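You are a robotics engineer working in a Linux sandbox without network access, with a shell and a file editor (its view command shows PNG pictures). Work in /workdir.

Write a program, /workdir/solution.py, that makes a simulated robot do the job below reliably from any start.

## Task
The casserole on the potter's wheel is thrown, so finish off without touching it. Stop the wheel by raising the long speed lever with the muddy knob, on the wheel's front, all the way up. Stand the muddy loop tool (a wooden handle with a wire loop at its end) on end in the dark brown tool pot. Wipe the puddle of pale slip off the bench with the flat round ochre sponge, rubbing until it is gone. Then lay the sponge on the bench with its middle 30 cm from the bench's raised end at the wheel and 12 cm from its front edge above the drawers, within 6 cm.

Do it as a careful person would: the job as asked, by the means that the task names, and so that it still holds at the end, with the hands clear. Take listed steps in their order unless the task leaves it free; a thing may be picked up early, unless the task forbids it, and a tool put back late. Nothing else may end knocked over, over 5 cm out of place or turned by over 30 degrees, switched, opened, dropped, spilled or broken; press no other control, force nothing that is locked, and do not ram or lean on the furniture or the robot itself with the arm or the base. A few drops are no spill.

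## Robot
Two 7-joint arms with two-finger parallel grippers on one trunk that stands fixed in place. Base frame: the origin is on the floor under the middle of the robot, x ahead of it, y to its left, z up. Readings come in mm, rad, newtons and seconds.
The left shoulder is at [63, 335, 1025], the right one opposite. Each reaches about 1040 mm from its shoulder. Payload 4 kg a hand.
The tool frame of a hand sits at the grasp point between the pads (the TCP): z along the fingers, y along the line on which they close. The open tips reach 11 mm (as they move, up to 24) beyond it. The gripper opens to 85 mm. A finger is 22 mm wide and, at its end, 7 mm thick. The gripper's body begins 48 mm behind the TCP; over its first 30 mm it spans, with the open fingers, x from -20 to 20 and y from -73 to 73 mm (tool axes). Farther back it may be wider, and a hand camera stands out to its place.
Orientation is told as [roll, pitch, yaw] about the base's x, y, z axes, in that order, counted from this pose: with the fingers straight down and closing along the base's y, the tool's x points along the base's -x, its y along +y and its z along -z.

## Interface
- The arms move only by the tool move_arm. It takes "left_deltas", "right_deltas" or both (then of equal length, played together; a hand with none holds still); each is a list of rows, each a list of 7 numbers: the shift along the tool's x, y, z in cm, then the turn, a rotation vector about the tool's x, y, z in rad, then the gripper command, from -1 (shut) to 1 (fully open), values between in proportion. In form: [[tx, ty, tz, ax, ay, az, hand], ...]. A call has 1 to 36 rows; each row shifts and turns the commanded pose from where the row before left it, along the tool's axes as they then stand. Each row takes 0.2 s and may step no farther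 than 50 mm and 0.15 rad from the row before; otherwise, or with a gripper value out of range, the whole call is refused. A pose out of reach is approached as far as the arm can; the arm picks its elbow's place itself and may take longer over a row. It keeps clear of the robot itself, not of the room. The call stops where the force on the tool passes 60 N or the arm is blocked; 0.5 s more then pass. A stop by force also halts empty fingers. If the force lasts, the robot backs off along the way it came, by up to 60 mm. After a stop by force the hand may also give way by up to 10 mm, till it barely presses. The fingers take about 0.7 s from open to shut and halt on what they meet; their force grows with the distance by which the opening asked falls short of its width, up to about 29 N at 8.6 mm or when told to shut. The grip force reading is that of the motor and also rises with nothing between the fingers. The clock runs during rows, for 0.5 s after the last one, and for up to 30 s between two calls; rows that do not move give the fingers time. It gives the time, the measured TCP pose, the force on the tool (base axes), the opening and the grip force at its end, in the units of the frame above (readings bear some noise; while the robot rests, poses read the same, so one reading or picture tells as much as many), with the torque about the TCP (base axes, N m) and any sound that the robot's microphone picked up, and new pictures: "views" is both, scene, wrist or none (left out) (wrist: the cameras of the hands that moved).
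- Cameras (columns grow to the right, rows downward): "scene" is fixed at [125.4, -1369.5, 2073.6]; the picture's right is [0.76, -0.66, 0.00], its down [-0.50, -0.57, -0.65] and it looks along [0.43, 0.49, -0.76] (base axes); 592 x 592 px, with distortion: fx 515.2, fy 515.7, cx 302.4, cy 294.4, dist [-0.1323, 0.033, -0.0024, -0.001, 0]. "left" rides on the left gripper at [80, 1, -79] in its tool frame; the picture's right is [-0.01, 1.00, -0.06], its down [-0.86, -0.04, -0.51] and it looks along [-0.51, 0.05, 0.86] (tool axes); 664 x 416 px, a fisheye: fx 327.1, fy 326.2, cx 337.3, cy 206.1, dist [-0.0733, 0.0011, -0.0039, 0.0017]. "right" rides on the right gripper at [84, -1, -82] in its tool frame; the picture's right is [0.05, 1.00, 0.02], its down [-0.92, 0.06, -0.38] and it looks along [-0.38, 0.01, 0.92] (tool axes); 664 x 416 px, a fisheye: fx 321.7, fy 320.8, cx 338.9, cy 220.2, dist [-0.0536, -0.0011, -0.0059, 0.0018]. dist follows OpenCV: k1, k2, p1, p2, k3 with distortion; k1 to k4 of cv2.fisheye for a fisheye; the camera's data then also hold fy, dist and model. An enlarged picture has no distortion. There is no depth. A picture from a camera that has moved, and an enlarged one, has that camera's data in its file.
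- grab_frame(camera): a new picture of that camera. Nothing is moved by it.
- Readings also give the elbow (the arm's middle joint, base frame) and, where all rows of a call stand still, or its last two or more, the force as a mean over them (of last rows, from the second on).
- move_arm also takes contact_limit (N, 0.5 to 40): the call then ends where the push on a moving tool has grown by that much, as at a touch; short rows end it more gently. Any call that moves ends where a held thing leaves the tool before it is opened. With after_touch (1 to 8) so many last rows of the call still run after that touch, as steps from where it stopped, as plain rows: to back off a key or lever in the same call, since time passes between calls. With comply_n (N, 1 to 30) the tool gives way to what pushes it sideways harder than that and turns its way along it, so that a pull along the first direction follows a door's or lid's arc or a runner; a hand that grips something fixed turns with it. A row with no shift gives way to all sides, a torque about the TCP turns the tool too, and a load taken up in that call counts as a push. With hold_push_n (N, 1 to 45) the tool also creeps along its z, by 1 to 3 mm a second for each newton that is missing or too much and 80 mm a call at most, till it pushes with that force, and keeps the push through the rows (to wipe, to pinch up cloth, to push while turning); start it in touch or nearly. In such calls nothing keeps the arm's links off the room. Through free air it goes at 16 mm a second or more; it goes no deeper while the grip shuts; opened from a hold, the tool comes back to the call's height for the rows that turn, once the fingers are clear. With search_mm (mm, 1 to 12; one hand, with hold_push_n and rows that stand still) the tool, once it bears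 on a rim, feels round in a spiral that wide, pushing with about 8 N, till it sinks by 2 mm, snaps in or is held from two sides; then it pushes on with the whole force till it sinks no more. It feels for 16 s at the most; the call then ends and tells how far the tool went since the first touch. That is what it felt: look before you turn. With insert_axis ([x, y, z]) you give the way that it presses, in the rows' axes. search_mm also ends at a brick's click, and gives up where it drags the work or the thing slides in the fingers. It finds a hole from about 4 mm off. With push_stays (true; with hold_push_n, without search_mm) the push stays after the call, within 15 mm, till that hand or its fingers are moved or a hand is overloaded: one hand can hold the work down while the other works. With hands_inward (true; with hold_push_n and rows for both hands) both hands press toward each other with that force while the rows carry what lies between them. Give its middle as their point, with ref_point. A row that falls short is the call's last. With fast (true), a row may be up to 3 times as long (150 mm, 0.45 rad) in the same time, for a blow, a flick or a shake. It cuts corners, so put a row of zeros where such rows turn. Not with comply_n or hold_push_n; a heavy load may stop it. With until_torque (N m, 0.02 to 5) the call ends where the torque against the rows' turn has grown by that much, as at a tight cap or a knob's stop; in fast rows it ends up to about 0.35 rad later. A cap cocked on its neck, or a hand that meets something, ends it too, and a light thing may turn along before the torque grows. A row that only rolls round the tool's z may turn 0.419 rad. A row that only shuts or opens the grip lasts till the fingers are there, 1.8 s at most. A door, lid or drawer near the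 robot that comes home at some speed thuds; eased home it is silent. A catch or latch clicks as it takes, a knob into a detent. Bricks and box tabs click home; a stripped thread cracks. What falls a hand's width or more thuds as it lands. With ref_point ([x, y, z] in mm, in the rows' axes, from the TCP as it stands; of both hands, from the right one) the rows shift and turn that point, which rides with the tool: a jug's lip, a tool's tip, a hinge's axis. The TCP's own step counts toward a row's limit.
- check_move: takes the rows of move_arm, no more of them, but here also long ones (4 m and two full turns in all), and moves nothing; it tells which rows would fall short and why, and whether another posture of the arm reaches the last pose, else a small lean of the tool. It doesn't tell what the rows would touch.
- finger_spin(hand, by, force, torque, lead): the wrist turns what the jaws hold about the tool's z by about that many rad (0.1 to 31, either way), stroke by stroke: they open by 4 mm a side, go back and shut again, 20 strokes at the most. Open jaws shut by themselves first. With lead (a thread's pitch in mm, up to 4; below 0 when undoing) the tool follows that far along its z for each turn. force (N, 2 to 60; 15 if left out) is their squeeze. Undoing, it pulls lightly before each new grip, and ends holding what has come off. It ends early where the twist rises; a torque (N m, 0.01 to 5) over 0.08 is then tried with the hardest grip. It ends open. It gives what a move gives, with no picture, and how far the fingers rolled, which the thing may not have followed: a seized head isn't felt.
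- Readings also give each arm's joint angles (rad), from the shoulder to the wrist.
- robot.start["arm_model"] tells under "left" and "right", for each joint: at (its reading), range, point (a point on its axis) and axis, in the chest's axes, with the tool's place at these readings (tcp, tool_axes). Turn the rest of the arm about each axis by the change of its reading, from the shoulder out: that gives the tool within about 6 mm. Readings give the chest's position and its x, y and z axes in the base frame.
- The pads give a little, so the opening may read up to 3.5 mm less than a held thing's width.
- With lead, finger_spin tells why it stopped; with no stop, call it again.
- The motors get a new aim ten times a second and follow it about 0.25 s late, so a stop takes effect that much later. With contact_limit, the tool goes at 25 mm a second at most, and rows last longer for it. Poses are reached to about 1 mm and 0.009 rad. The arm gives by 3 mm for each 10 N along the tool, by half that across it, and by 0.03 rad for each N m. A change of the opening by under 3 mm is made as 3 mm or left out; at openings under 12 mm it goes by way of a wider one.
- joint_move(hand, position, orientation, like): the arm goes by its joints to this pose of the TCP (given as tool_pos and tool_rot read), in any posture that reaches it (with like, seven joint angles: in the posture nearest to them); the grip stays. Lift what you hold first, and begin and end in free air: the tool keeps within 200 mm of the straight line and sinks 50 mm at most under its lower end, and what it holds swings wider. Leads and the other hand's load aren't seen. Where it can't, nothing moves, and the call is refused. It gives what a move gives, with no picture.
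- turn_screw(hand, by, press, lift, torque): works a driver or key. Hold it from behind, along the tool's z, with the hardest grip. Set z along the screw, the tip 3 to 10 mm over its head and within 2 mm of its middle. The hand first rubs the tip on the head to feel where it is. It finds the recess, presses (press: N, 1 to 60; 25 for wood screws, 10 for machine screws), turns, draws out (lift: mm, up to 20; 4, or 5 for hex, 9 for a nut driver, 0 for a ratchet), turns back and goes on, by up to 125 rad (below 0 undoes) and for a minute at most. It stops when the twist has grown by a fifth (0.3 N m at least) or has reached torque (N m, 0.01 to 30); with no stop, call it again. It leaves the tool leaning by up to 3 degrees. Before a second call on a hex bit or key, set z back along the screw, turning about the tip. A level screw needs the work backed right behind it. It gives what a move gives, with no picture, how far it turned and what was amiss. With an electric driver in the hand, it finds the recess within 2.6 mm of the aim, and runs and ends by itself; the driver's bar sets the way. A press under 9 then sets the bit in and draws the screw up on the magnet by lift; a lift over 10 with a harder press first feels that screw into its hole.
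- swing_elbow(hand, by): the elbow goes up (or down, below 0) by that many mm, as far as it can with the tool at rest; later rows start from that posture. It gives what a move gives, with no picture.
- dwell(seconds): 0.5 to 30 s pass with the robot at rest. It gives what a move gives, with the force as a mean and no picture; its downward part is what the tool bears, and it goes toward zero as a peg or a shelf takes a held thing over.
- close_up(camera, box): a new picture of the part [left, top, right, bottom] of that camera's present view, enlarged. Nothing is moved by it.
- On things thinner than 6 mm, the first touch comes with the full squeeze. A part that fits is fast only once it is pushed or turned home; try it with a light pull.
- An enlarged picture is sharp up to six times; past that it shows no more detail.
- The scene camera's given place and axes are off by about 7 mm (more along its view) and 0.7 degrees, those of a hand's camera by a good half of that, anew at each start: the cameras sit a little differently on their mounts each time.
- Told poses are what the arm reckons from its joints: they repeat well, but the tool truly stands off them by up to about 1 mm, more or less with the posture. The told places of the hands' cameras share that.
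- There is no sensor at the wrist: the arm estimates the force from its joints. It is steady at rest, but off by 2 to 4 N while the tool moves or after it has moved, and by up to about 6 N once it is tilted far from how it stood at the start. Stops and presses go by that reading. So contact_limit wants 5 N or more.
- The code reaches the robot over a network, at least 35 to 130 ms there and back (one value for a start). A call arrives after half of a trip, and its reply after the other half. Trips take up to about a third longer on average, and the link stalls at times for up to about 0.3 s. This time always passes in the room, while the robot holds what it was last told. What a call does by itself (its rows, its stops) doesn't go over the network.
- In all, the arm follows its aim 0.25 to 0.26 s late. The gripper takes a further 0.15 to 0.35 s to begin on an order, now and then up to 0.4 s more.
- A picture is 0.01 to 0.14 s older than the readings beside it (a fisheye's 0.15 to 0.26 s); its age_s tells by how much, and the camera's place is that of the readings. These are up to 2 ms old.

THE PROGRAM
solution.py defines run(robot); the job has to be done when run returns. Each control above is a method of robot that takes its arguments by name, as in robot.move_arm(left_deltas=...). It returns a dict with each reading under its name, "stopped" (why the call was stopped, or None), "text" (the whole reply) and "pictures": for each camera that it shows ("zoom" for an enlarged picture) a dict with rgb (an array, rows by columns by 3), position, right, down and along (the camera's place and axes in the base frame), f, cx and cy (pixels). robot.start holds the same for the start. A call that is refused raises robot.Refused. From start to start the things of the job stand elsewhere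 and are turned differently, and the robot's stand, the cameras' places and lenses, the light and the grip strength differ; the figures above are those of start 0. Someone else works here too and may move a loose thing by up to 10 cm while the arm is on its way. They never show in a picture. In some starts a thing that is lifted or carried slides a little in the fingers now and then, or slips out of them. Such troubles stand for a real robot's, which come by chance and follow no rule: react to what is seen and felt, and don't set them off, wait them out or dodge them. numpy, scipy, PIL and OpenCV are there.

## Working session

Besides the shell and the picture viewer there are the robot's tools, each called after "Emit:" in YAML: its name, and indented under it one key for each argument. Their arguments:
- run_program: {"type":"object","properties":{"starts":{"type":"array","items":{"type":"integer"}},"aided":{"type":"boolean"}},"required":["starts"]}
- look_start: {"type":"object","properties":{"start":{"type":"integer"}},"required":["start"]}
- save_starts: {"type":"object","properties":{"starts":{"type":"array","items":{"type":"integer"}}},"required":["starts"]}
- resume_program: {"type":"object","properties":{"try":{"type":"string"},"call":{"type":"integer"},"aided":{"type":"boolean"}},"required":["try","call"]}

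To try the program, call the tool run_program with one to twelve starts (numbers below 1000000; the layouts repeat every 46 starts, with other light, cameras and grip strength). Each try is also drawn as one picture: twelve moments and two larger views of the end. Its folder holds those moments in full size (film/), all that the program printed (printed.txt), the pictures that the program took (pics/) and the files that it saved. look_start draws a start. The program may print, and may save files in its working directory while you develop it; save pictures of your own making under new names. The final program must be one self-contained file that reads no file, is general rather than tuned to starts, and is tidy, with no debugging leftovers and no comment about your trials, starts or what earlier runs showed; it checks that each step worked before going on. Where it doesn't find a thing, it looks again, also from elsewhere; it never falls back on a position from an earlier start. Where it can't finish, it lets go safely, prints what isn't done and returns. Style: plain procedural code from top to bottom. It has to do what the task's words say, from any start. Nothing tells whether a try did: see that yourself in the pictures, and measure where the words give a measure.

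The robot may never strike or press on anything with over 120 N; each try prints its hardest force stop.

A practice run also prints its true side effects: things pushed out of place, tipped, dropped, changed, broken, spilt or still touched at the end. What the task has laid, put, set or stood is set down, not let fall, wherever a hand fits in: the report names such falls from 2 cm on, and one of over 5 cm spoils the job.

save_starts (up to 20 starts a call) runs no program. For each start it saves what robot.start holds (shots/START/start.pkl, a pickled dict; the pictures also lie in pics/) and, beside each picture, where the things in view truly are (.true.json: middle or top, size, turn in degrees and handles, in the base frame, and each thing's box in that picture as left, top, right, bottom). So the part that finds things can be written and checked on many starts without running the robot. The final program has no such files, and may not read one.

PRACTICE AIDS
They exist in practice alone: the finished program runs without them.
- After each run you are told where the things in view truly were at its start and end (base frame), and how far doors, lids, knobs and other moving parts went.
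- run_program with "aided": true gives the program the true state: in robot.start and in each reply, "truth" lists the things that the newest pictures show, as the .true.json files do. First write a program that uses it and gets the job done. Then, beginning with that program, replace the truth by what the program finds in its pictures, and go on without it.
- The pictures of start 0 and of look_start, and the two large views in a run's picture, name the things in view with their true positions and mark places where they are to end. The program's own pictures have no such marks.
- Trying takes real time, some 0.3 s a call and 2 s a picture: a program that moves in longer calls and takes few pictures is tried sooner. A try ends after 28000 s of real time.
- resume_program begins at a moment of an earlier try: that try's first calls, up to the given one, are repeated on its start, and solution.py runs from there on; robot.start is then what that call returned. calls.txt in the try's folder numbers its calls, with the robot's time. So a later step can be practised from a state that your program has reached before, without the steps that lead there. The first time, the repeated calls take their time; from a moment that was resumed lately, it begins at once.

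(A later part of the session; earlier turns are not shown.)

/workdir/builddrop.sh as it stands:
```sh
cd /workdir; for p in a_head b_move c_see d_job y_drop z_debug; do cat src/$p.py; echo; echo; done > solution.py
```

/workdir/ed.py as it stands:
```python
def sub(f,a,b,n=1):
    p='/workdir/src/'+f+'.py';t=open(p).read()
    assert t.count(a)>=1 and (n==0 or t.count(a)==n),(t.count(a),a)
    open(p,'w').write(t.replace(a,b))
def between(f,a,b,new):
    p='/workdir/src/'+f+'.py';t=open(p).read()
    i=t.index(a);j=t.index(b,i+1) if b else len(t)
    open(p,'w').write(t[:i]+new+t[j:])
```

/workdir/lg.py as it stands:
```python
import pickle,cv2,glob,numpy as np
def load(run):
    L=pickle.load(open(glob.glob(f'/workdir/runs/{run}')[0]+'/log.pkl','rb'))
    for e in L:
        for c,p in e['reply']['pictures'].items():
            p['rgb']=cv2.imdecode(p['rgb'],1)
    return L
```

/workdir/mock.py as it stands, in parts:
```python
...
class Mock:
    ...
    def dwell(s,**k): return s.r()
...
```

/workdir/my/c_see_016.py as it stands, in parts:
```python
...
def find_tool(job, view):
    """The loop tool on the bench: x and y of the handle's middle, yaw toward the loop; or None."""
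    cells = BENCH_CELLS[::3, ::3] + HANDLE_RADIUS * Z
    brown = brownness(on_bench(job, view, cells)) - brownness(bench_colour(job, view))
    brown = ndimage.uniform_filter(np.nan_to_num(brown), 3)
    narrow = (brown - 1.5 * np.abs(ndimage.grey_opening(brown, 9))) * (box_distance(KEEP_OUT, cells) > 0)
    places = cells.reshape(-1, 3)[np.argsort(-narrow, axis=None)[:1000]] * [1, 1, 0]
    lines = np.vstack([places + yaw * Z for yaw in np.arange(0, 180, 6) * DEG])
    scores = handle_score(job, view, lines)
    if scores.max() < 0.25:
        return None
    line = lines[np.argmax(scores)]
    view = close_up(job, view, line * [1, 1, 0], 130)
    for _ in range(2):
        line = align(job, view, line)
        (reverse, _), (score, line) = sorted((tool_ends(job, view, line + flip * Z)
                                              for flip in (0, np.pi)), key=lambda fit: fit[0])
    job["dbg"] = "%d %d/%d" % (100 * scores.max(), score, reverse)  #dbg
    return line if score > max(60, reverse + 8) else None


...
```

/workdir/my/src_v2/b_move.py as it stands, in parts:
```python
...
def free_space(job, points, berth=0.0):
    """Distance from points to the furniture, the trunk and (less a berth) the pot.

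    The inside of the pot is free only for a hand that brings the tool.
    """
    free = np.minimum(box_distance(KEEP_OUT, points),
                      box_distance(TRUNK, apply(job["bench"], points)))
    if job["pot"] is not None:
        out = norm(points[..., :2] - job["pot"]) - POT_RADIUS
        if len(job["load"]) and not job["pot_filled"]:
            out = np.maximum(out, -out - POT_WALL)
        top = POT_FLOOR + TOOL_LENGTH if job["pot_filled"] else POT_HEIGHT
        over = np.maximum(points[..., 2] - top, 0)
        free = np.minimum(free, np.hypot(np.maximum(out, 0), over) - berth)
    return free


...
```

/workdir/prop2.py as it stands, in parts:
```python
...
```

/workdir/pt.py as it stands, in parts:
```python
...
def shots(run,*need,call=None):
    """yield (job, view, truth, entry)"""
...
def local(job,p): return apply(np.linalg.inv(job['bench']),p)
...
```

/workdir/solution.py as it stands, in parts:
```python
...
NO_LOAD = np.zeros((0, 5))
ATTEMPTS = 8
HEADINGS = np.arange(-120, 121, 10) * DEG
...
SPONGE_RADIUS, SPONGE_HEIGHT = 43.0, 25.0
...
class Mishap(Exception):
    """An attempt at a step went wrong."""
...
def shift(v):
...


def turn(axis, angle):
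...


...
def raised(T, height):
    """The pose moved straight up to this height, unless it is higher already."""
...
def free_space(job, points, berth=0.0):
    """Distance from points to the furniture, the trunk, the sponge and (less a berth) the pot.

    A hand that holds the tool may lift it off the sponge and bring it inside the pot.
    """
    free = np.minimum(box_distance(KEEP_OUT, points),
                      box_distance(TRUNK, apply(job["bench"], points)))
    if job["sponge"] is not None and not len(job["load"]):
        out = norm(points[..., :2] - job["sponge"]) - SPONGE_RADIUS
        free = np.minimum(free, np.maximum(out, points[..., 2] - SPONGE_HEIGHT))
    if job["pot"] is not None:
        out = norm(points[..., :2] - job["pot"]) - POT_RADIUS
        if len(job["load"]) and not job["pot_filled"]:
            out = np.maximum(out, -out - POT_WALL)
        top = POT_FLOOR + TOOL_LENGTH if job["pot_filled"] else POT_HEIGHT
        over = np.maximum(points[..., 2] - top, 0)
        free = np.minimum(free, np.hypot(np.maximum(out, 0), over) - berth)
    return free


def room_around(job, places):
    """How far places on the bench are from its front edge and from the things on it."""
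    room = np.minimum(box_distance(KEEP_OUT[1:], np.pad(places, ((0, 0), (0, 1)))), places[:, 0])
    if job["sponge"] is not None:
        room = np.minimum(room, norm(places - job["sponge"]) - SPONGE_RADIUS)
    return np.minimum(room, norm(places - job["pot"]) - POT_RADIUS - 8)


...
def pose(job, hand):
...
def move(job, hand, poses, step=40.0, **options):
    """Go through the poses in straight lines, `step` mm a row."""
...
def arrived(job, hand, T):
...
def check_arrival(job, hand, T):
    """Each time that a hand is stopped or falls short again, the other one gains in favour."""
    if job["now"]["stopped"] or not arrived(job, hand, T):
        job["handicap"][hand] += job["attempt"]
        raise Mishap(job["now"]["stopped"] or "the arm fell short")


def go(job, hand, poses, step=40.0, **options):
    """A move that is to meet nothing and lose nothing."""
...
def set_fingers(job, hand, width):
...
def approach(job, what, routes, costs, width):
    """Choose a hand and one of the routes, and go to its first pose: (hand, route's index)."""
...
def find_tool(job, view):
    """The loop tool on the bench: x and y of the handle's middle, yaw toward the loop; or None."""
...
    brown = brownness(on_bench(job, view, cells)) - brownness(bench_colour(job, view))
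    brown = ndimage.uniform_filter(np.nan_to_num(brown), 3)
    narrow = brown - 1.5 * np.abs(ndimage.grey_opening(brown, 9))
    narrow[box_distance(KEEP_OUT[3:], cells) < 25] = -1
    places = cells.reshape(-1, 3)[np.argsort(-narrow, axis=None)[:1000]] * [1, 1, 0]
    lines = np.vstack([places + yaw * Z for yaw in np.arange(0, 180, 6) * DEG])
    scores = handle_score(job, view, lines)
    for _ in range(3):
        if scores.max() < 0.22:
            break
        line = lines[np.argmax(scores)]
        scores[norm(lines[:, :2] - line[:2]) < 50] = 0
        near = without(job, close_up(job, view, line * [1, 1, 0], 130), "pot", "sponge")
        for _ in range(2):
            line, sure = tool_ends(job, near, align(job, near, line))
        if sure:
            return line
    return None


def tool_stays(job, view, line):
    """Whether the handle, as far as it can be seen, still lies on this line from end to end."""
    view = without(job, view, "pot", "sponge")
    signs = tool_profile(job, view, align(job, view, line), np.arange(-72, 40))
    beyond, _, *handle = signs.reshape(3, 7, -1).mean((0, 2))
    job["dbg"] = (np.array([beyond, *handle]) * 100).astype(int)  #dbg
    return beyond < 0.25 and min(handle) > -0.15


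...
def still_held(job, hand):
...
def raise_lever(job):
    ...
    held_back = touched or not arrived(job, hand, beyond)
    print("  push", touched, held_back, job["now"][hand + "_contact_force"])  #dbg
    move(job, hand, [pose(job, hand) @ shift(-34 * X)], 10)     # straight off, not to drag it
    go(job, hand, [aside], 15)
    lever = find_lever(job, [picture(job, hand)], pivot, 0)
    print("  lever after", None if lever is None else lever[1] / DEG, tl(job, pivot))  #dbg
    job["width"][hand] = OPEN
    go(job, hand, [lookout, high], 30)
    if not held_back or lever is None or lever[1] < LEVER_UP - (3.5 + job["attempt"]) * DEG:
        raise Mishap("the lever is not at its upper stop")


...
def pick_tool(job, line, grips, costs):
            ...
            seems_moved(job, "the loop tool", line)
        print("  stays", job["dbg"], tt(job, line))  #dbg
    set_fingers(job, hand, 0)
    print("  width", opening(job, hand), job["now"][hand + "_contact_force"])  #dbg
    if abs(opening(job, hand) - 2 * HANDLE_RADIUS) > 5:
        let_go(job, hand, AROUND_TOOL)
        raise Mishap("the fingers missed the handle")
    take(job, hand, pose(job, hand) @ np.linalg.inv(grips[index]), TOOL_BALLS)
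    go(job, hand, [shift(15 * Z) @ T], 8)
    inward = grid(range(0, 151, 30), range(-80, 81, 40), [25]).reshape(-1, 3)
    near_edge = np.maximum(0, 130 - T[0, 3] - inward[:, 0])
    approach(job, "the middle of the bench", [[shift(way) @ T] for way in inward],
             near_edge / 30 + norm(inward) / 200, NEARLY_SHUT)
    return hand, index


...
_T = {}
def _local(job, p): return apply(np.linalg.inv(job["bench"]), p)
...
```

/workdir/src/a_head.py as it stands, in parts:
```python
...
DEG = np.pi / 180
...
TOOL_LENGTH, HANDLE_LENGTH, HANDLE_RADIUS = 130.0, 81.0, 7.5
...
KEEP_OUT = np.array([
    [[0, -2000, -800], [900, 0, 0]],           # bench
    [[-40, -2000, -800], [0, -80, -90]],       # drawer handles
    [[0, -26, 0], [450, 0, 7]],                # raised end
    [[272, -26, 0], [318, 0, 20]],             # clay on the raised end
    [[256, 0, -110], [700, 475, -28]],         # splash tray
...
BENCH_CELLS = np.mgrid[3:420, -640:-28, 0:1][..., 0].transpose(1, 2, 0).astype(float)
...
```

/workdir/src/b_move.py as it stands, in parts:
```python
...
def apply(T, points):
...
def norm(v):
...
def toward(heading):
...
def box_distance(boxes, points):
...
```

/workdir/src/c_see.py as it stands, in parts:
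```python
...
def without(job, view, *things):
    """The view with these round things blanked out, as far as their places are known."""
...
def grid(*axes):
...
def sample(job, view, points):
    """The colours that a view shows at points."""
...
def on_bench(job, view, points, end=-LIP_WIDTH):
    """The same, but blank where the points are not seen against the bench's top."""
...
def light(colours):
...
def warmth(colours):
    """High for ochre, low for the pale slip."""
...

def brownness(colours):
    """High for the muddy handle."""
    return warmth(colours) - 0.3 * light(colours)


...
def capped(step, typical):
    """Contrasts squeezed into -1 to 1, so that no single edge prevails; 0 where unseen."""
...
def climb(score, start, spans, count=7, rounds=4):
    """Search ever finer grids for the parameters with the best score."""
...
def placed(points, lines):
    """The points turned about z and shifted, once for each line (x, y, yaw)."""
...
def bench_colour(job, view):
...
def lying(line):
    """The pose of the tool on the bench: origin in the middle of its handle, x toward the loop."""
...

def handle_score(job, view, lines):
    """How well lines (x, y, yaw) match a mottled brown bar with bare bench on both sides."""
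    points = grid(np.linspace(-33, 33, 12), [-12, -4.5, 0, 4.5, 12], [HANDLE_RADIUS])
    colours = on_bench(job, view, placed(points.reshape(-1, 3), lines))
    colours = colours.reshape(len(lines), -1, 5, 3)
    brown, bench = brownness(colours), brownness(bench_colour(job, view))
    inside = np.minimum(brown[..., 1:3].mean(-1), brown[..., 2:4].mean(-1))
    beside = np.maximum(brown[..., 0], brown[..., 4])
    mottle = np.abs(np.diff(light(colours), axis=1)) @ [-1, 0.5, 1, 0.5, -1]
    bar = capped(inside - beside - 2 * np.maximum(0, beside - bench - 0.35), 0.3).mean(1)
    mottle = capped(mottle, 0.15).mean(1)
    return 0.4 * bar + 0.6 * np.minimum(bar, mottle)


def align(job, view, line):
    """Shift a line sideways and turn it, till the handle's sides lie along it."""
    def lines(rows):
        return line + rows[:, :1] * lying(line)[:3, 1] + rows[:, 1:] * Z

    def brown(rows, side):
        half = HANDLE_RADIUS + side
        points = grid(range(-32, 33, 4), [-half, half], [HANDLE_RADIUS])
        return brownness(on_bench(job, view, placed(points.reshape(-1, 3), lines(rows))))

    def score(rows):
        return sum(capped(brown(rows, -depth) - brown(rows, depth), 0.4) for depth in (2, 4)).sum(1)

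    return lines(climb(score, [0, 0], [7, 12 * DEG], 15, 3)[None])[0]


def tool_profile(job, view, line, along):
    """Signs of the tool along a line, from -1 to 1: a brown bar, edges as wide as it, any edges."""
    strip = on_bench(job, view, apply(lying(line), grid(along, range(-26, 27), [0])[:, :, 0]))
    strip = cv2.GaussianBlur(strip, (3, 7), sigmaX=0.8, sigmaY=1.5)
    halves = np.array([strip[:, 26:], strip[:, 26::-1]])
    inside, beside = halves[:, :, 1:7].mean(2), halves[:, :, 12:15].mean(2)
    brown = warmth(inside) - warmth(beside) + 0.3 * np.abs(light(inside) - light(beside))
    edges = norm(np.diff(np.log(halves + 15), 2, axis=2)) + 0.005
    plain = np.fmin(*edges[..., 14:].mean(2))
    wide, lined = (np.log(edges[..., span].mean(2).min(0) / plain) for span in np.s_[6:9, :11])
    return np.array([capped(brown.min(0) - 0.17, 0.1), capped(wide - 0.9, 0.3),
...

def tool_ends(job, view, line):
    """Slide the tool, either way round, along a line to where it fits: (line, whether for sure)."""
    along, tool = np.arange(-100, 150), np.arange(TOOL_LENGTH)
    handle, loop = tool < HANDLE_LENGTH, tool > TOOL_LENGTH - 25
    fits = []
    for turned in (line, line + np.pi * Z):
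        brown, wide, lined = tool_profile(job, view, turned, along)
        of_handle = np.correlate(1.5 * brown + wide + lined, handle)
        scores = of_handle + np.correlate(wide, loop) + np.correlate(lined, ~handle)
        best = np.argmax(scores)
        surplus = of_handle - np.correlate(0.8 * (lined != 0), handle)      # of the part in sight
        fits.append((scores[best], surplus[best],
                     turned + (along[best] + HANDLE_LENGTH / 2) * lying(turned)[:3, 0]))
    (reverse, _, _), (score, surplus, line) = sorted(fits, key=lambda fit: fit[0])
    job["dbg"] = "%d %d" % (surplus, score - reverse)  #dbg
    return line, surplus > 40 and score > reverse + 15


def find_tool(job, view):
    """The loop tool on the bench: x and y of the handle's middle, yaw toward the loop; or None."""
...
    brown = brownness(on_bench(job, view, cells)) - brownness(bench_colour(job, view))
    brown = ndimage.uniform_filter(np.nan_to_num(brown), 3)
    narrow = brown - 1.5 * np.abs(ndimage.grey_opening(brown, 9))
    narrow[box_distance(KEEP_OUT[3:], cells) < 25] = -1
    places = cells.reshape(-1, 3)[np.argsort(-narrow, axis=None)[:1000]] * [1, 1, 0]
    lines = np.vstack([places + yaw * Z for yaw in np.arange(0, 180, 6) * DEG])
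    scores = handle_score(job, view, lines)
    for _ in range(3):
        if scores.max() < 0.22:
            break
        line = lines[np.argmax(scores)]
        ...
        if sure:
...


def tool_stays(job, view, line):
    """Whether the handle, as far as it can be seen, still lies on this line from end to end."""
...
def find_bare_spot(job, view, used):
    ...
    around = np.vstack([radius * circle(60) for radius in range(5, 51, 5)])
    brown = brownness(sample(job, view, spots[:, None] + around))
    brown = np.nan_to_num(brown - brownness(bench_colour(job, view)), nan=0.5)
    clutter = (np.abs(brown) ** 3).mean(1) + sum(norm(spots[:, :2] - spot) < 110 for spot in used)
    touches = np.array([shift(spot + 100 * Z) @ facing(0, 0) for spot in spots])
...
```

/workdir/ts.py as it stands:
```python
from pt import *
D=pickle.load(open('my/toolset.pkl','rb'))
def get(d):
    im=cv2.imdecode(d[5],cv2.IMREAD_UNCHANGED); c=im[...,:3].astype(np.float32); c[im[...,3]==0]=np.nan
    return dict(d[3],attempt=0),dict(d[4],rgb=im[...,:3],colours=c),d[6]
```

View /workdir/my/a.png

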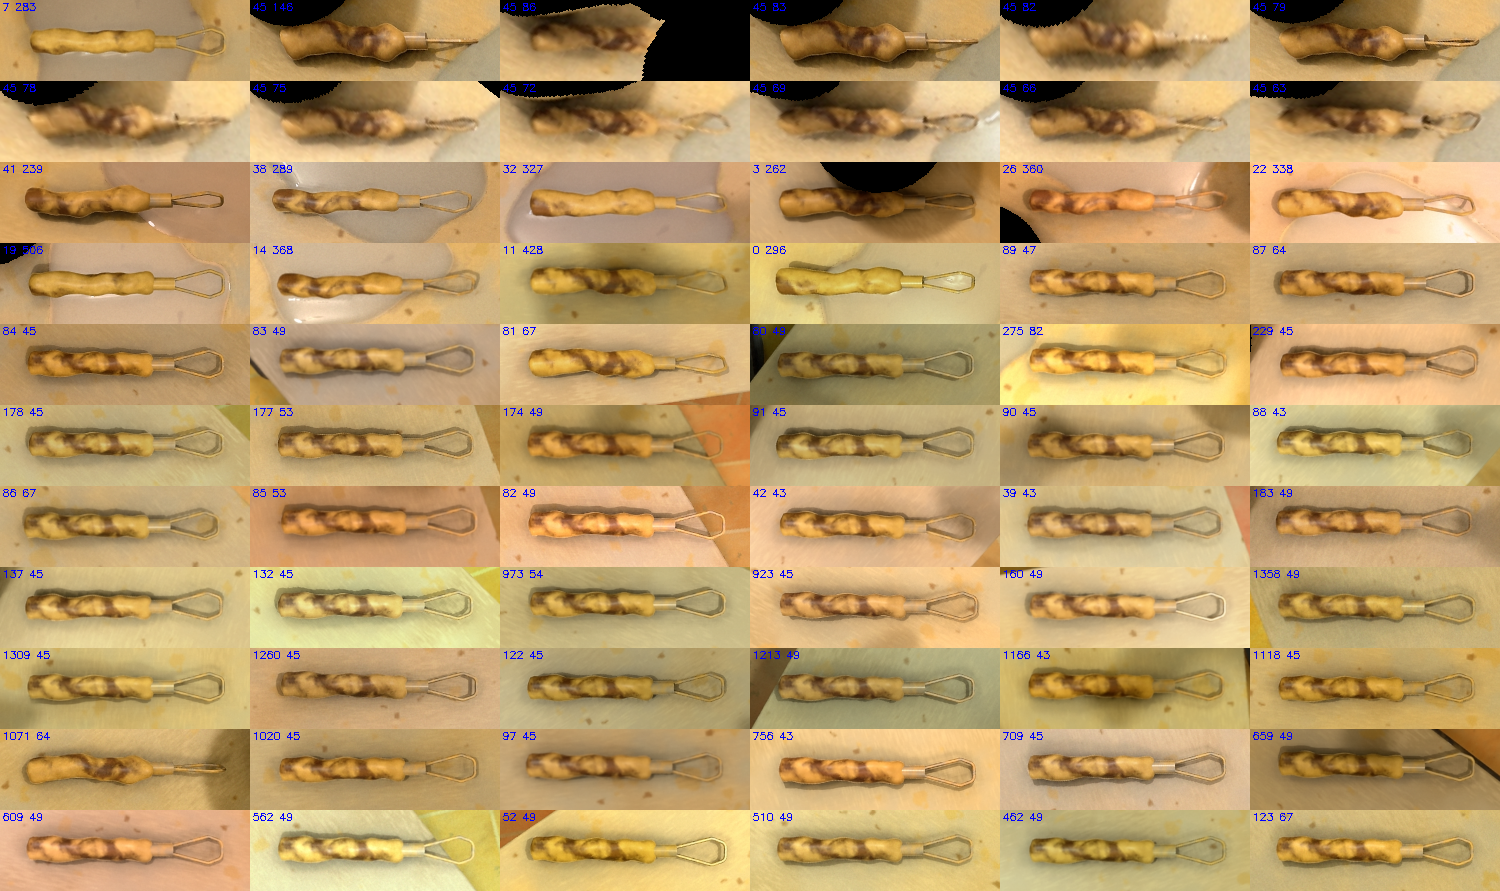

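```bash
cd /workdir && cat > t3.py <<'E'
"""close-up stage: accuracy from perturbed lines"""
import sys,pt
from ts import *
def align2(job, view, line):
    def lines(rows):
        return line + rows[:, :1] * lying(line)[:3, 1] + rows[:, 1:] * Z
    def colours(rows, side):
        half = HANDLE_RADIUS + side
        points = grid(range(-32, 33, 4), [-half, half], [HANDLE_RADIUS])
        return on_bench(job, view, placed(points.reshape(-1, 3), lines(rows)))
    def score(rows):
        if MODE==0: return sum(capped(brownness(colours(rows, -d)) - brownness(colours(rows, d)), 0.4) for d in (2, 4)).sum(1)
        if MODE==1: return sum(capped(np.abs(brownness(colours(rows, -d)) - brownness(colours(rows, d))), 0.4) for d in (2, 4)).sum(1)
        if MODE==2: return sum(capped(norm(np.log((colours(rows, -d)+15)/(colours(rows, d)+15))), 0.4) for d in (1.5, 3)).sum(1)
        if MODE==3:
            f=lambda c:np.log(np.maximum(c[...,0]-c[...,2],0)+30)
            return sum(capped(np.maximum(brownness(colours(rows, -d)) - brownness(colours(rows, d)),f(colours(rows, -d))-f(colours(rows, d))), 0.4) for d in (2, 4)).sum(1)
        if MODE==4:
            return sum(capped(stands_out(colours(rows, -d),colours(rows, d)), 0.4) for d in (2, 4)).sum(1)
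    return lines(climb(score, [0, 0], [7, 12 * DEG], 15, 3)[None])[0]
def stands_out(a,b):
    l=light(a)-light(b)
    return warmth(a)-warmth(b)+np.maximum(-0.3*l,K*l)
def profile2(job, view, line, along):
    strip = on_bench(job, view, apply(lying(line), grid(along, range(-26, 27), [0])[:, :, 0]))
    strip = cv2.GaussianBlur(strip, (3, 7), sigmaX=0.8, sigmaY=1.5)
    halves = np.array([strip[:, 26:], strip[:, 26::-1]])
    inside, beside = halves[:, :, 1:7].mean(2), halves[:, :, 12:15].mean(2)
    brown = stands_out(inside,beside)
    edges = norm(np.diff(np.log(halves + 15), 2, axis=2)) + 0.005
    plain = np.fmin(*edges[..., 14:].mean(2))
    wide, lined = (np.log(edges[..., span].mean(2).min(0) / plain) for span in np.s_[6:9, :11])
    return np.array([capped(BM(*brown) - 0.17, 0.1), capped(wide - 0.9, 0.3), capped(lined - 0.5, 0.3)])
pt.tool_profile=profile2
if __name__=='__main__':
  C=[]
  for d in D:
    if d[2]!='close_up' and not (d[0]=='039_start45' and d[1]>60): continue
    if d[0]<'039' and len(C)%2==0 and d[1]%2: continue
    job,v,line=get(d); v=without(job,v,'pot','sponge')
    if np.isfinite(on_bench(job,v,apply(lying(line),grid(np.arange(-40,90,5),[0],[0])[:,0]))).all(): C.append((d[0][2:]+':%d'%d[1],job,v,line))
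  print(len(C))
  for MODE,K,BM in eval(sys.argv[1]):
    rng=np.random.default_rng(0); R=[]
    for n,job,v,line in C:
        l=line+lying(line)[:3,:3]@[rng.uniform(-12,12),rng.uniform(-3,3),0]+rng.uniform(-5,5)*DEG*Z
        for _ in range(2): l,sure=tool_ends(job,v,align2(job,v,l))
        R.append([*apply(np.linalg.inv(lying(line)),l*[1,1,0])[:2],((l[2]-line[2])/DEG+180)%360-180,*map(int,job['dbg'].split()),sure,'9_start45' in n and int(n.split(':')[1])>60])
    R=np.array(R); ok=(abs(R[:,0])<10)&(abs(R[:,1])<6)&(abs(R[:,2])<7); h=R[:,6]>0; s=R[:,5]>0
    print(MODE,K,BM.__name__,'easy: ok&sure %d/%d wrong&sure %d'%((ok&s&~h).sum(),(~h).sum(),(~ok&s&~h).sum()),'rms',np.sqrt((R[ok&~h,:3]**2).mean(0)),'p2',np.percentile(R[~h,3:5],2,0),'| hard ok&sure %d ok %d/%d wrong&sure %d'%((ok&s&h).sum(),(ok&h).sum(),h.sum(),(~ok&s&h).sum()),flush=True)
E
time python t3.py "[(0,.3,np.minimum),(1,1,np.fmin),(2,1,np.fmin),(3,1,np.fmin),(4,1,np.fmin),(4,.7,np.fmin),(4,1.3,np.fmin),(4,1,np.minimum)]"
```

```text
263
0 0.3 minimum easy: ok&sure 221/234 wrong&sure 3 rms [1.6 1.2 1.1] p2 [43.  10.3] | hard ok&sure 0 ok 3/29 wrong&sure 1
1 1 fmin easy: ok&sure 224/234 wrong&sure 1 rms [1.5 1.4 1.8] p2 [50.  9.] | hard ok&sure 12 ok 21/29 wrong&sure 1
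2 1 fmin easy: ok&sure 208/234 wrong&sure 4 rms [1.5 1.8 2.6] p2 [37.6  6.3] | hard ok&sure 9 ok 17/29 wrong&sure 1
3 1 fmin easy: ok&sure 228/234 wrong&sure 0 rms [1.5 1.2 1.4] p2 [82.3 16.6] | hard ok&sure 16 ok 22/29 wrong&sure 1
4 1 fmin easy: ok&sure 227/234 wrong&sure 1 rms [1.5 1.2 1.4] p2 [77.3 11.7] | hard ok&sure 16 ok 22/29 wrong&sure 1
4 0.7 fmin easy: ok&sure 228/234 wrong&sure 1 rms [1.4 1.2 1.3] p2 [73.7 17.3] | hard ok&sure 13 ok 18/29 wrong&sure 1
4 1.3 fmin easy: ok&sure 227/234 wrong&sure 0 rms [1.5 1.2 1.5] p2 [83.3 11.3] | hard ok&sure 20 ok 23/29 wrong&sure 1
4 1 minimum easy: ok&sure 227/234 wrong&sure 1 rms [1.5 1.2 1.4] p2 [76.7 11.7] | hard ok&sure 12 ok 20/29 wrong&sure 1
real	1m0.029s
user	0m58.756s
sys	0m1.424s
```

```bash
cd /workdir && cat > t4.py <<'E'
"""candidate stage"""
import sys,pt
from ts import *
K=1.2
def stands_out(a,b):
    l=light(a)-light(b)
    return warmth(a)-warmth(b)+np.maximum(-0.3*l,K*l)
def hs2(job, view, lines):
    points = grid(np.linspace(-33, 33, 12), [-W, -4.5, 0, 4.5, W], [HANDLE_RADIUS])
    colours = on_bench(job, view, placed(points.reshape(-1, 3), lines))
    colours = colours.reshape(len(lines), -1, 5, 3)
    inside = (colours[:, :, 1:3] + colours[:, :, 2:4]) / 2
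    beside = colours[:, :, ::4]
    so = stands_out(inside[:,:,:,None], beside[:,:,None]).min((2,3))
    bb = stands_out(beside, bench_colour(job, view))
    bb = bb.min(-1) if BB==0 else bb.max(-1)
    mottle = np.abs(np.diff(light(colours), axis=1)) @ [-1, 0.5, 1, 0.5, -1]
    bar = capped(so - 2 * np.maximum(0, bb - 0.35), 0.3).mean(1)
    mottle = capped(mottle, 0.15).mean(1)
    return F(bar,mottle)
def cands(job,view,new):
    view, cells = without(job, view, "pot", "sponge"), BENCH_CELLS[::3, ::3] + HANDLE_RADIUS * Z
    c,b=on_bench(job, view, cells),bench_colour(job, view)
    N=[]
    for k in ((-.3,K) if new else (-.3,)):
        brown = warmth(c)-warmth(b)+k*(light(c)-light(b))
        brown = ndimage.uniform_filter(np.nan_to_num(brown), 3)
        o=ndimage.grey_opening(brown, 9)
        N.append(brown - 1.5 * np.abs(o) if k<0 else brown-o-0.5*np.abs(o))
    narrow=np.max(N,0)
    narrow[box_distance(KEEP_OUT[3:], cells) < 25] = -1
    places = cells.reshape(-1, 3)[np.argsort(-narrow, axis=None)[:1000]] * [1, 1, 0]
    lines = np.vstack([places + yaw * Z for yaw in np.arange(0, 180, 6) * DEG])
    scores = (hs2 if new else handle_score)(job, view, lines); out=[]
    for _ in range(3):
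        line = lines[np.argmax(scores)]; out.append((scores.max(),line))
        scores[norm(lines[:, :2] - line[:2]) < 50] = -1
    return out
if __name__=='__main__':
  C=[]
  for i,d in enumerate(D):
    hard=d[0]=='039_start45' and d[1]>60
    if d[2]=='close_up' or (i%3 and not hard): continue
    job,v,line=get(d); vis=np.isfinite(on_bench(job,without(job,v,'pot','sponge'),apply(lying(line),grid(np.arange(-40,90,5),[0],[0])[:,0]))).mean()
    C.append((d[0][2:]+':%d'%d[1],job,v,line,vis,hard))
  for new,W,BB,F in eval(sys.argv[1]):
    R=[];bad=[]
    for n,job,v,line,vis,hard in C:
        t=f=-1;fl=None
        for s,l in cands(job,v,new):
            e=apply(np.linalg.inv(lying(line)),l*[1,1,0])
            if abs(e[0])<45 and abs(e[1])<7 and abs(np.sin(l[2]-line[2]))<.25: t=max(t,s)
            elif s>f: f=s;fl=l
        R.append([t,f,vis,hard])
        if f>.22: bad.append((n,round(float(f),2),fl[:2].astype(int).tolist()))
    R=np.array(R);e=(R[:,2]==1)&(R[:,3]==0);h=(R[:,2]==1)&(R[:,3]==1)
    print(new,W,BB,'easy',e.sum(),100*np.percentile(R[e,0],[0,2,5,20,50]),'false',100*np.percentile(R[:,1],[50,90,98,100]),'hard',(100*R[h,0]).astype(int),len(bad),bad[:8],flush=True)
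E
time python t4.py "[(0,0,0,0),(1,12,0,lambda b,m:.4*b+.6*np.minimum(b,m)),(1,13,0,lambda b,m:.4*b+.6*np.minimum(b,m)),(1,13,0,lambda b,m:.5*b+.5*m)]" 2>&1 | grep -v Warn
```

```text
0 0 0 easy 121 [14.7 22.8 33.9 43.1 52.1] false [18.  30.8 35.6 38.6] hard [-100 -100 -100 -100 -100 -100 -100 -100 -100 -100 -100 -100 -100 -100 -100 -100 -100 -100 -100    7 -100 -100 -100] 62 [('5_start109:43', 0.31, [87, -361]), ('5_start158:41', 0.28, [144, -304]), ('5_start58:67', 0.24, [294, -454]), ('5_start58:129', 0.25, [294, -454]), ('5_start58:192', 0.25, [294, -454]), ('5_start77:43', 0.33, [87, -268]), ('6_start1:44', 0.28, [132, -256]), ('6_start107:48', 0.28, [27, -373])]
1 12 0 easy 121 [23.9 36.2 40.7 46.4 54.3] false [22.2 31.4 37.2 42. ] hard [  42   34   40   46   36   32 -100   41   36   41   40   17   15   39   41   47   39   28   14   45   48   37   41] 94 [('5_start109:43', 0.28, [93, -364]), ('5_start158:41', 0.27, [144, -301]), ('5_start58:43', 0.25, [93, -361]), ('5_start58:67', 0.22, [90, -364]), ('5_start58:129', 0.22, [294, -454]), ('5_start58:167', 0.24, [96, -361]), ('5_start58:192', 0.23, [90, -364]), ('5_start77:43', 0.33, [87, -268])]
1 13 0 easy 121 [26.3 39.3 42.9 47.3 54.6] false [23.1 32.9 38.5 41.1] hard [  43   37   48   47   41   33 -100   42   40   45   40   30   31   42   50   47   39   30 -100   36   48   39   42] 104 [('5_start109:43', 0.32, [87, -361]), ('5_start158:41', 0.29, [144, -301]), ('5_start46:47', 0.29, [60, -376]), ('5_start58:43', 0.25, [93, -364]), ('5_start58:67', 0.23, [90, -364]), ('5_start58:105', 0.23, [93, -361]), ('5_start58:129', 0.23, [294, -454]), ('5_start58:167', 0.26, [93, -361])]
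1 13 0 easy 121 [-100.    43.9   47.    51.7   58.8] false [29.3 37.4 43.7 61.5] hard [  51   44   49   50   45 -100 -100   51   51   50   45   43   41   45   50   52   44   40   24   37   56   47   46] 164 [('5_start109:43', 0.39, [90, -364]), ('5_start158:41', 0.27, [171, -385]), ('5_start46:47', 0.3, [60, -376]), ('5_start58:43', 0.33, [93, -364]), ('5_start58:67', 0.29, [96, -364]), ('5_start58:105', 0.29, [93, -361]), ('5_start58:129', 0.29, [90, -364]), ('5_start58:167', 0.3, [99, -364])]
real	5m22.268s
user	4m54.317s
sys	0m32.744s
```

```bash
cd /workdir && python - <<'E'
from ed import *
sub('c_see','''def brownness(colours):
    """High for the muddy handle."""
    return warmth(colours) - 0.3 * light(colours)
''','''def browner(colours, ground):
    """High for the muddy handle's dark and bright parts on this ground, lit or in shade."""
    brighter = light(colours) - light(ground)
    return warmth(colours) - warmth(ground) + np.maximum(-0.3 * brighter, 1.2 * brighter)
''')
between('c_see','def handle_score','def tool_ends','''def handle_score(job, view, lines):
    """How well lines (x, y, yaw) match a mottled brown bar with bare bench beside it."""
    points = grid(np.linspace(-33, 33, 12), [-13, -4.5, 0, 4.5, 13], [HANDLE_RADIUS])
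    colours = on_bench(job, view, placed(points.reshape(-1, 3), lines))
    colours = colours.reshape(len(lines), -1, 5, 3)
    inside, beside = (colours[:, :, 1:3] + colours[:, :, 2:4]) / 2, colours[:, :, ::4]
    brown = browner(inside[:, :, :, None], beside[:, :, None]).min((2, 3))
    clutter = browner(beside, bench_colour(job, view)).min(2)
    mottle = np.abs(np.diff(light(colours), axis=1)) @ [-1, 0.5, 1, 0.5, -1]
    bar = capped(brown - 2 * np.maximum(0, clutter - 0.35), 0.3).mean(1)
    mottle = capped(mottle, 0.15).mean(1)
    return 0.4 * bar + 0.6 * np.minimum(bar, mottle)


def align(job, view, line):
    """Shift a line sideways and turn it, till the handle's sides lie along it."""
    def lines(rows):
        return line + rows[:, :1] * lying(line)[:3, 1] + rows[:, 1:] * Z

    def sides(rows, out):
        half = HANDLE_RADIUS + out
        points = grid(range(-32, 33, 4), [-half, half], [HANDLE_RADIUS])
        return on_bench(job, view, placed(points.reshape(-1, 3), lines(rows)))

    def score(rows):
        return sum(capped(browner(sides(rows, -depth), sides(rows, depth)), 0.4)
                   for depth in (2, 4)).sum(1)

    return lines(climb(score, [0, 0], [7, 12 * DEG], 15, 3)[None])[0]


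def tool_profile(job, view, line, along):
    """Signs of the tool along a line, from -1 to 1: a brown bar, edges as wide as it, any edges."""
    strip = on_bench(job, view, apply(lying(line), grid(along, range(-26, 27), [0])[:, :, 0]))
    strip = cv2.GaussianBlur(strip, (3, 7), sigmaX=0.8, sigmaY=1.5)
    halves = np.array([strip[:, 26:], strip[:, 26::-1]])
    brown = np.fmin(*browner(halves[:, :, 1:7].mean(2), halves[:, :, 12:15].mean(2)))
    edges = norm(np.diff(np.log(halves + 15), 2, axis=2)) + 0.005
    plain = np.fmin(*edges[..., 14:].mean(2))
    wide, lined = (np.log(edges[..., span].mean(2).min(0) / plain) for span in np.s_[6:9, :11])
    return np.array([capped(brown - 0.17, 0.1), capped(wide - 0.9, 0.3), capped(lined - 0.5, 0.3)])


''')
sub('c_see','''    brown = brownness(on_bench(job, view, cells)) - brownness(bench_colour(job, view))
    brown = ndimage.uniform_filter(np.nan_to_num(brown), 3)
    narrow = brown - 1.5 * np.abs(ndimage.grey_opening(brown, 9))
''','''    colours = on_bench(job, view, cells)
    ridges = [np.fmin(*(browner(colours, np.roll(colours, off, (0, 1))) for off in (way, -way)))
              for way in np.array([[5, 0], [0, 5], [3, 3], [3, -3]])]
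    narrow = ndimage.uniform_filter(np.nan_to_num(ridges), (1, 3, 3)).max(0)
''')
sub('c_see','''    brown = brownness(sample(job, view, spots[:, None] + around))
    brown = np.nan_to_num(brown - brownness(bench_colour(job, view)), nan=0.5)
''','''    colours, bench = sample(job, view, spots[:, None] + around), bench_colour(job, view)
    brown = np.nan_to_num(browner(colours, bench), nan=0.5)
''')
E
grep -n brownness src/*.py
cat > t5.py <<'E'
"""candidate stage with the source's own code"""
import sys,pt
from ts import *
import warnings; warnings.simplefilter('ignore')
R=[];bad=[]
hs=pt.handle_score
def spy(job,view,lines):
    s=hs(job,view,lines); job['c']=[]
    for _ in range(3):
        l=lines[np.argmax(s)]; job['c'].append((s.max(),l)); s[norm(lines[:,:2]-l[:2])<50]=-1
    return 0*s
pt.handle_score=spy
for i,d in enumerate(D):
    hard=d[0]=='039_start45' and d[1]>60
    if d[2]=='close_up' or (i%3!=int(sys.argv[1]) and not hard): continue
    job,v,line=get(d); vis=np.isfinite(on_bench(job,without(job,v,'pot','sponge'),apply(lying(line),grid(np.arange(-40,90,5),[0],[0])[:,0]))).mean()
    pt.find_tool(job,v); t=f=-1
    for s,l in job['c']:
        e=apply(np.linalg.inv(lying(line)),l*[1,1,0])
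        if abs(e[0])<45 and abs(e[1])<7 and abs(np.sin(l[2]-line[2]))<.25: t=max(t,s)
        elif s>f and not(-70<e[0]<100 and abs(e[1])<20): f=s;fl=l
    R.append([t,f,vis,hard])
    if f>.25: bad.append('%d@%d,%d'%(100*f,*fl[:2]))
    if vis==1 and t<.3: print('low',d[0],d[1],'%.2f'%t,line)
R=np.array(R);e=(R[:,2]==1)&(R[:,3]==0);h=(R[:,2]==1)&(R[:,3]==1)
print('easy',e.sum(),100*np.percentile(R[e,0],[0,2,5,20,50]),'false',100*np.percentile(R[:,1],[50,90,98,100]),'hard',(100*R[h,0]).astype(int),len(bad),*bad)
E
export OMP_NUM_THREADS=1; time (python t5.py 0 & python t5.py 1; wait)
```

```text
low 039_start3 255 0.26 [ 178.9 -390.2    0.8]
low 039_start45 82 -1.00 [ 212.5 -302.     1.1]
low 039_start45 145 -1.00 [ 212.5 -302.     1.1]
easy 121 [26.3 39.3 42.9 47.3 54.6] false [21.4 25.9 30.  31.3] hard [  52   44   48   47   41   35 -100   51   42   51   42   38   31   42   50   47   42   32 -100   36   49   42   48] 25 25@168,-361 25@198,-349 25@201,-343 31@111,-505 28@144,-427 25@207,-325 25@201,-331 29@168,-487 28@126,-469 29@129,-466 26@147,-367 25@153,-358 25@150,-361 26@129,-490 25@159,-355 27@126,-463 29@99,-535 30@102,-526 26@48,-457 25@186,-361 26@195,-358 28@81,-640 30@51,-625 26@48,-457 31@45,-628
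low 039_start3 258 -1.00 [ 178.9 -390.2    0.8]
low 039_start45 82 -1.00 [ 212.5 -302.     1.1]
low 039_start45 145 -1.00 [ 212.5 -302.     1.1]
easy 113 [-100.    39.9   43.4   50.2   53.6] false [21.5 24.8 28.  31.3] hard [  52   44   48   47   41   35 -100   51   42   51   42   38   31   42   50   47   42   32 -100   36   49   42   48] 16 26@261,-289 26@198,-349 25@153,-328 25@147,-370 25@150,-364 26@120,-505 25@156,-358 29@111,-508 28@105,-520 27@123,-469 27@99,-556 26@186,-361 25@201,-340 30@51,-625 26@48,-457 31@45,-628
real	1m34.905s
user	2m47.576s
sys	0m17.564s
```

```bash
cd /workdir && export OMP_NUM_THREADS=1; python prop2.py | grep zoom | cut -c1-140
cat > t6.py <<'E'
"""tool_stays on all logs"""
from pt import *
import warnings; warnings.simplefilter('ignore')
G=[];M=[]
for run in sorted(os.path.basename(os.path.dirname(d)) for d in glob.glob('runs/0[23]*/log.pkl')):
    try: txt=open(f'runs/{run}/out.txt').read()
    except: continue
    line=None
    for job,v,tr,e in shots(run,'stand_tool'):
        if 'muddy loop tool' not in tr: continue
        t=tr['muddy loop tool']; c=local(job,t['centre']); yaw=t['yaw']*DEG-np.arctan2(job['bench'][1,0],job['bench'][0,0])
        now=np.array([*(c[:2]-24.5*toward(yaw)),yaw])
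        if 'seek' in e['stack']: line=now
        elif 'pick_tool' in e['stack'] and line is not None:
            job['sponge']=local(job,tr['muddy round sponge']['centre'])[:2]
            r=tool_stays(job,v,line); d=apply(np.linalg.inv(lying(line)),now*[1,1,0])[:2]
            if norm(d)<4:
                G.append(job['dbg'])
                if not r: print('false alarm',run,e['n'],job['dbg'])
            else:
                M.append(job['dbg'])
                if r: print('missed',run,e['n'],d,job['dbg'])
G=np.array(G);print(len(G),np.percentile(G[:,0],[50,95,99,100]),np.percentile(G[:,1:].min(1),[0,1,5,50]));M=np.array(M);print(len(M),M[:,1:].min(1))
E
cat > t7.py <<'E'
"""false accepts in close-ups"""
from pt import *
import pt,warnings; warnings.simplefilter('ignore')
hs=pt.handle_score
def spy(job,view,lines):
    s=hs(job,view,lines); job['c']=[]
    for _ in range(3):
        l=lines[np.argmax(s)]; job['c'].append((s.max(),l)); s[norm(lines[:,:2]-l[:2])<50]=-1
    return 0*s
pt.handle_score=spy
R=[];k=0
for run in ['025_start58']+sorted(os.path.basename(os.path.dirname(d)) for d in glob.glob('runs/03*/log.pkl')):
    for job,v,tr,e in shots(run,call='close_up'):
        if v['camera']=='scene': continue
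        k+=1
        if k%3 and run not in('025_start58','039_start45'): continue
        t=tr['muddy loop tool']; c=local(job,t['centre']); job['sponge']=local(job,tr['muddy round sponge']['centre'])[:2]
        pt.find_tool(job,v); v=without(job,v,'pot','sponge')
        for s,l in job['c']:
            if s<.12: continue
            for _ in range(2): l,sure=tool_ends(job,v,align(job,v,l))
            if norm(l[:2]-c[:2])>60: R.append((*map(int,job['dbg'].split()),int(100*s),run,e['n'],l[:2].astype(int).tolist()))
R.sort(reverse=True);print(len(R));[print(r) for r in R[:10]]
E
time (python t6.py > my/t6.txt 2>&1 & timeout 550 python t7.py; wait); cat my/t6.txt
```

```text
119_zoom 0.42 [ 256. -115.   24.] slant 24 [285.6 -99.2 205.5] 69 26 True | [284.1 -99.5 207.8] 73 37 True | 
153_zoom 0.41 [ 256. -115.   24.] slant 24 [284.6 -99.5 207.6] 73 39 True | [284.9 -98.9 207.8] 70 34 True | 
126_zoom 0.39 [ 253. -106.   42.] slant 45 [268.8 -86.9 223.1] 55 54 True | [266.8 -87.  226.4] 57 25 True | 
192_zoom 0.38 [ 253. -106.   42.] slant 44 [271.1 -85.1 222.2] 47 53 True | [268.7 -86.  225.8] 55 19 True | 
142_zoom 0.18 [ 265. -121.   24.] slant 45 [308.5 -92.4 215.6] 0 48 False | [308.5 -88.1 221.5] 2 14 False | 
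176_zoom 0.17 [ 265. -121.   24.] slant 45 [308.5 -92.4 215.6] -3 49 False | [307.8 -87.1 223.4] 3 9 False | 
207_zoom 0.16 [ 265. -121.   24.] slant 45 [310.2 -91.2 215.6] 0 48 False | [315.6 -92.8 208.4] 2 7 False | 
218_zoom 0.41 [ 253. -106.   42.] slant 43 [272.3 -84.8 221.6] 44 53 True | [270.  -86.  224.1] 52 33 True | 
261_zoom 0.38 [ 253. -103.   48.] slant 49 [271.7 -82.9 224.6] 2 46 False | [273.9 -78.7 229.5] 26 6 False | 
277_zoom 0.36 [ 256. -100.   48.] slant 40 [274.5 -85.3 221.1] 40 57 True | [273.7 -85.1 224.2] 54 21 True | 
145
(76, 0, 19, '039_start11', 99, [301, -501])
(27, 0, 12, '031_start132', 111, [340, -301])
(23, 23, 17, '031_start137', 98, [398, -117])
(21, 11, 19, '039_start22', 10, [13, -210])
(20, 38, 33, '035_start178', 98, [439, -103])
(16, 22, 20, '039_start11', 322, [433, -121])
(13, 14, 18, '035_start178', 98, [341, -313])
(9, 15, 20, '039_start32', 287, [430, -118])
(8, 8, 13, '031_start91', 111, [186, -361])
(6, 6, 20, '031_start91', 111, [307, -289])
false alarm 026_start193 60 [-66  30  21  16 -16   0]
false alarm 026_start55 60 [-67  25  17  10 -17  20]
false alarm 031_start45 54 [ -3 -60   8  49   9   0]
false alarm 035_start45 106 [-38  -5 -19   0   1   6]
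false alarm 035_start45 127 [-19   8 -37  -6  16  15]
false alarm 039_start14 298 [31 67 82 84 28 18]
false alarm 039_start38 141 [  0 -34  47  67  28  45]
false alarm 039_start38 144 [  0 -18  17   7  16  -4]
544 [-60.    0.    4.6  31. ] [-60.  -16.6   0.   27. ]
8 [-69 -67 -71 -66 -67 -71 -50 -71]
real	1m37.829s
user	2m0.706s
sys	0m9.403s
```

```bash
cd /workdir && python - <<'E'
from ed import *
sub('c_see','beyond < 0.25 and min(handle) > -0.15','beyond < 0.35 and min(handle) > -0.25')
sub('c_see','scores.max() < 0.22','scores.max() < 0.25')
sub('a_head','ATTEMPTS = 8','ATTEMPTS = 12')
sub('d_job','LEVER_UP - (3.5 + job["attempt"]) * DEG','LEVER_UP - min(8, 3.5 + job["attempt"]) * DEG')
sub('b_move','''    A hand that holds the tool may lift it off the sponge and bring it inside the pot.
''','''    The inside of the pot is free only for a hand that brings the tool.
''')
sub('b_move','if job["sponge"] is not None and not len(job["load"]):','if job["sponge"] is not None:')
sub('b_move','''    """Each time that a hand is stopped or falls short again, the other one gains in favour."""
    if job["now"]["stopped"] or not arrived(job, hand, T):
        job["handicap"][hand] += job["attempt"]
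        raise Mishap(job["now"]["stopped"] or "the arm fell short")
''','''    """Each time that a hand is blocked or falls short again, the other one gains in favour."""
    if job["now"]["stopped"] or not arrived(job, hand, T):
        why = job["now"]["stopped"] or "the arm fell short"
        if "held thing" not in why:
            job["handicap"][hand] += job["attempt"]
        raise Mishap(why)
''')
sub('d_job','''    go(job, hand, [shift(15 * Z) @ T], 8)
    inward = grid(range(0, 151, 30), range(-80, 81, 40), [25]).reshape(-1, 3)
''','''    T = shift((15 + SPONGE_HEIGHT * (norm(line[:2] - job["sponge"]) < 150)) * Z) @ T
    go(job, hand, [T], 8)
    inward = grid(range(0, 151, 30), range(-80, 81, 40), [10]).reshape(-1, 3)
''')
E
cat > src/y_place.py <<'E'
# ---- practice only: leave the tool in awkward places to exercise the recovery
_pick = pick_tool
_D = {"n": 0}
def pick_tool(job, line, grips, costs):
    hand, index = _pick(job, line, grips, costs)
    rng = _D.setdefault("rng", np.random.default_rng(int(abs(job["bench"][0, 3]) * 1000)))
    if _D["n"] >= len(KINDS): return hand, index
    kind = KINDS[_D["n"]]; lines = []
    for _ in range(14):
        if kind == "sponge":
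            yaw = rng.uniform(170, 265) * DEG; side = rng.uniform(-25, 25)
            lines.append([*apply(shift(job["sponge"]) @ turn(Z, yaw), [np.sqrt(43 ** 2 - side ** 2) - rng.uniform(8, 36) + 40, side, 0])[:2], yaw])
        else:
            yaw = rng.uniform(0, 360) * DEG
            lines.append([*apply(shift(job["pot"]) @ turn(Z, yaw), [rng.uniform(-20, 70), rng.choice([-1, 1]) * rng.uniform(62, 95), 0])[:2], yaw])
    lines = [l for l in lines if l[0] < 300 or kind == "sponge"]
    h = 33 if kind == "sponge" else 8
    try:
        routes = [[shift(up * Z) @ lying(l) @ grips[index] for up in (150, h)] for l in lines]
        _, k = approach(job, "a test place", routes, np.arange(len(lines)) * 3.0, 28)
        go(job, hand, routes[k][1:], 15)
    except Mishap as m:
        print("The test place failed", m)
        if not still_held(job, hand): raise
        _D["n"] += kind == "pot"
        return hand, index
    _D["n"] += 1; job["attempt"] = 0
    set_fingers(job, hand, 28); job["load"] = NO_LOAD
    move(job, hand, [raised(pose(job, hand), 200)], 20)
    job["robot"].dwell(seconds=1.5); job["robot"].grab_frame(camera="scene")
    print("The tool LEFT at the", kind, _local(job, _T["muddy loop tool"]["centre"]) - [*job[kind], 0])
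    raise Mishap("test")
def raise_lever(job): pass
KINDS = ["sponge", "pot", "sponge", "pot"]
E
sed 's/y_drop/y_place/' builddrop.sh > buildplace.sh; python mock.py 32 45; bash buildplace.sh; python -m py_compile solution.py
```

```text
32 DONE
45 DONE loop 7.2 pot 4.2
```

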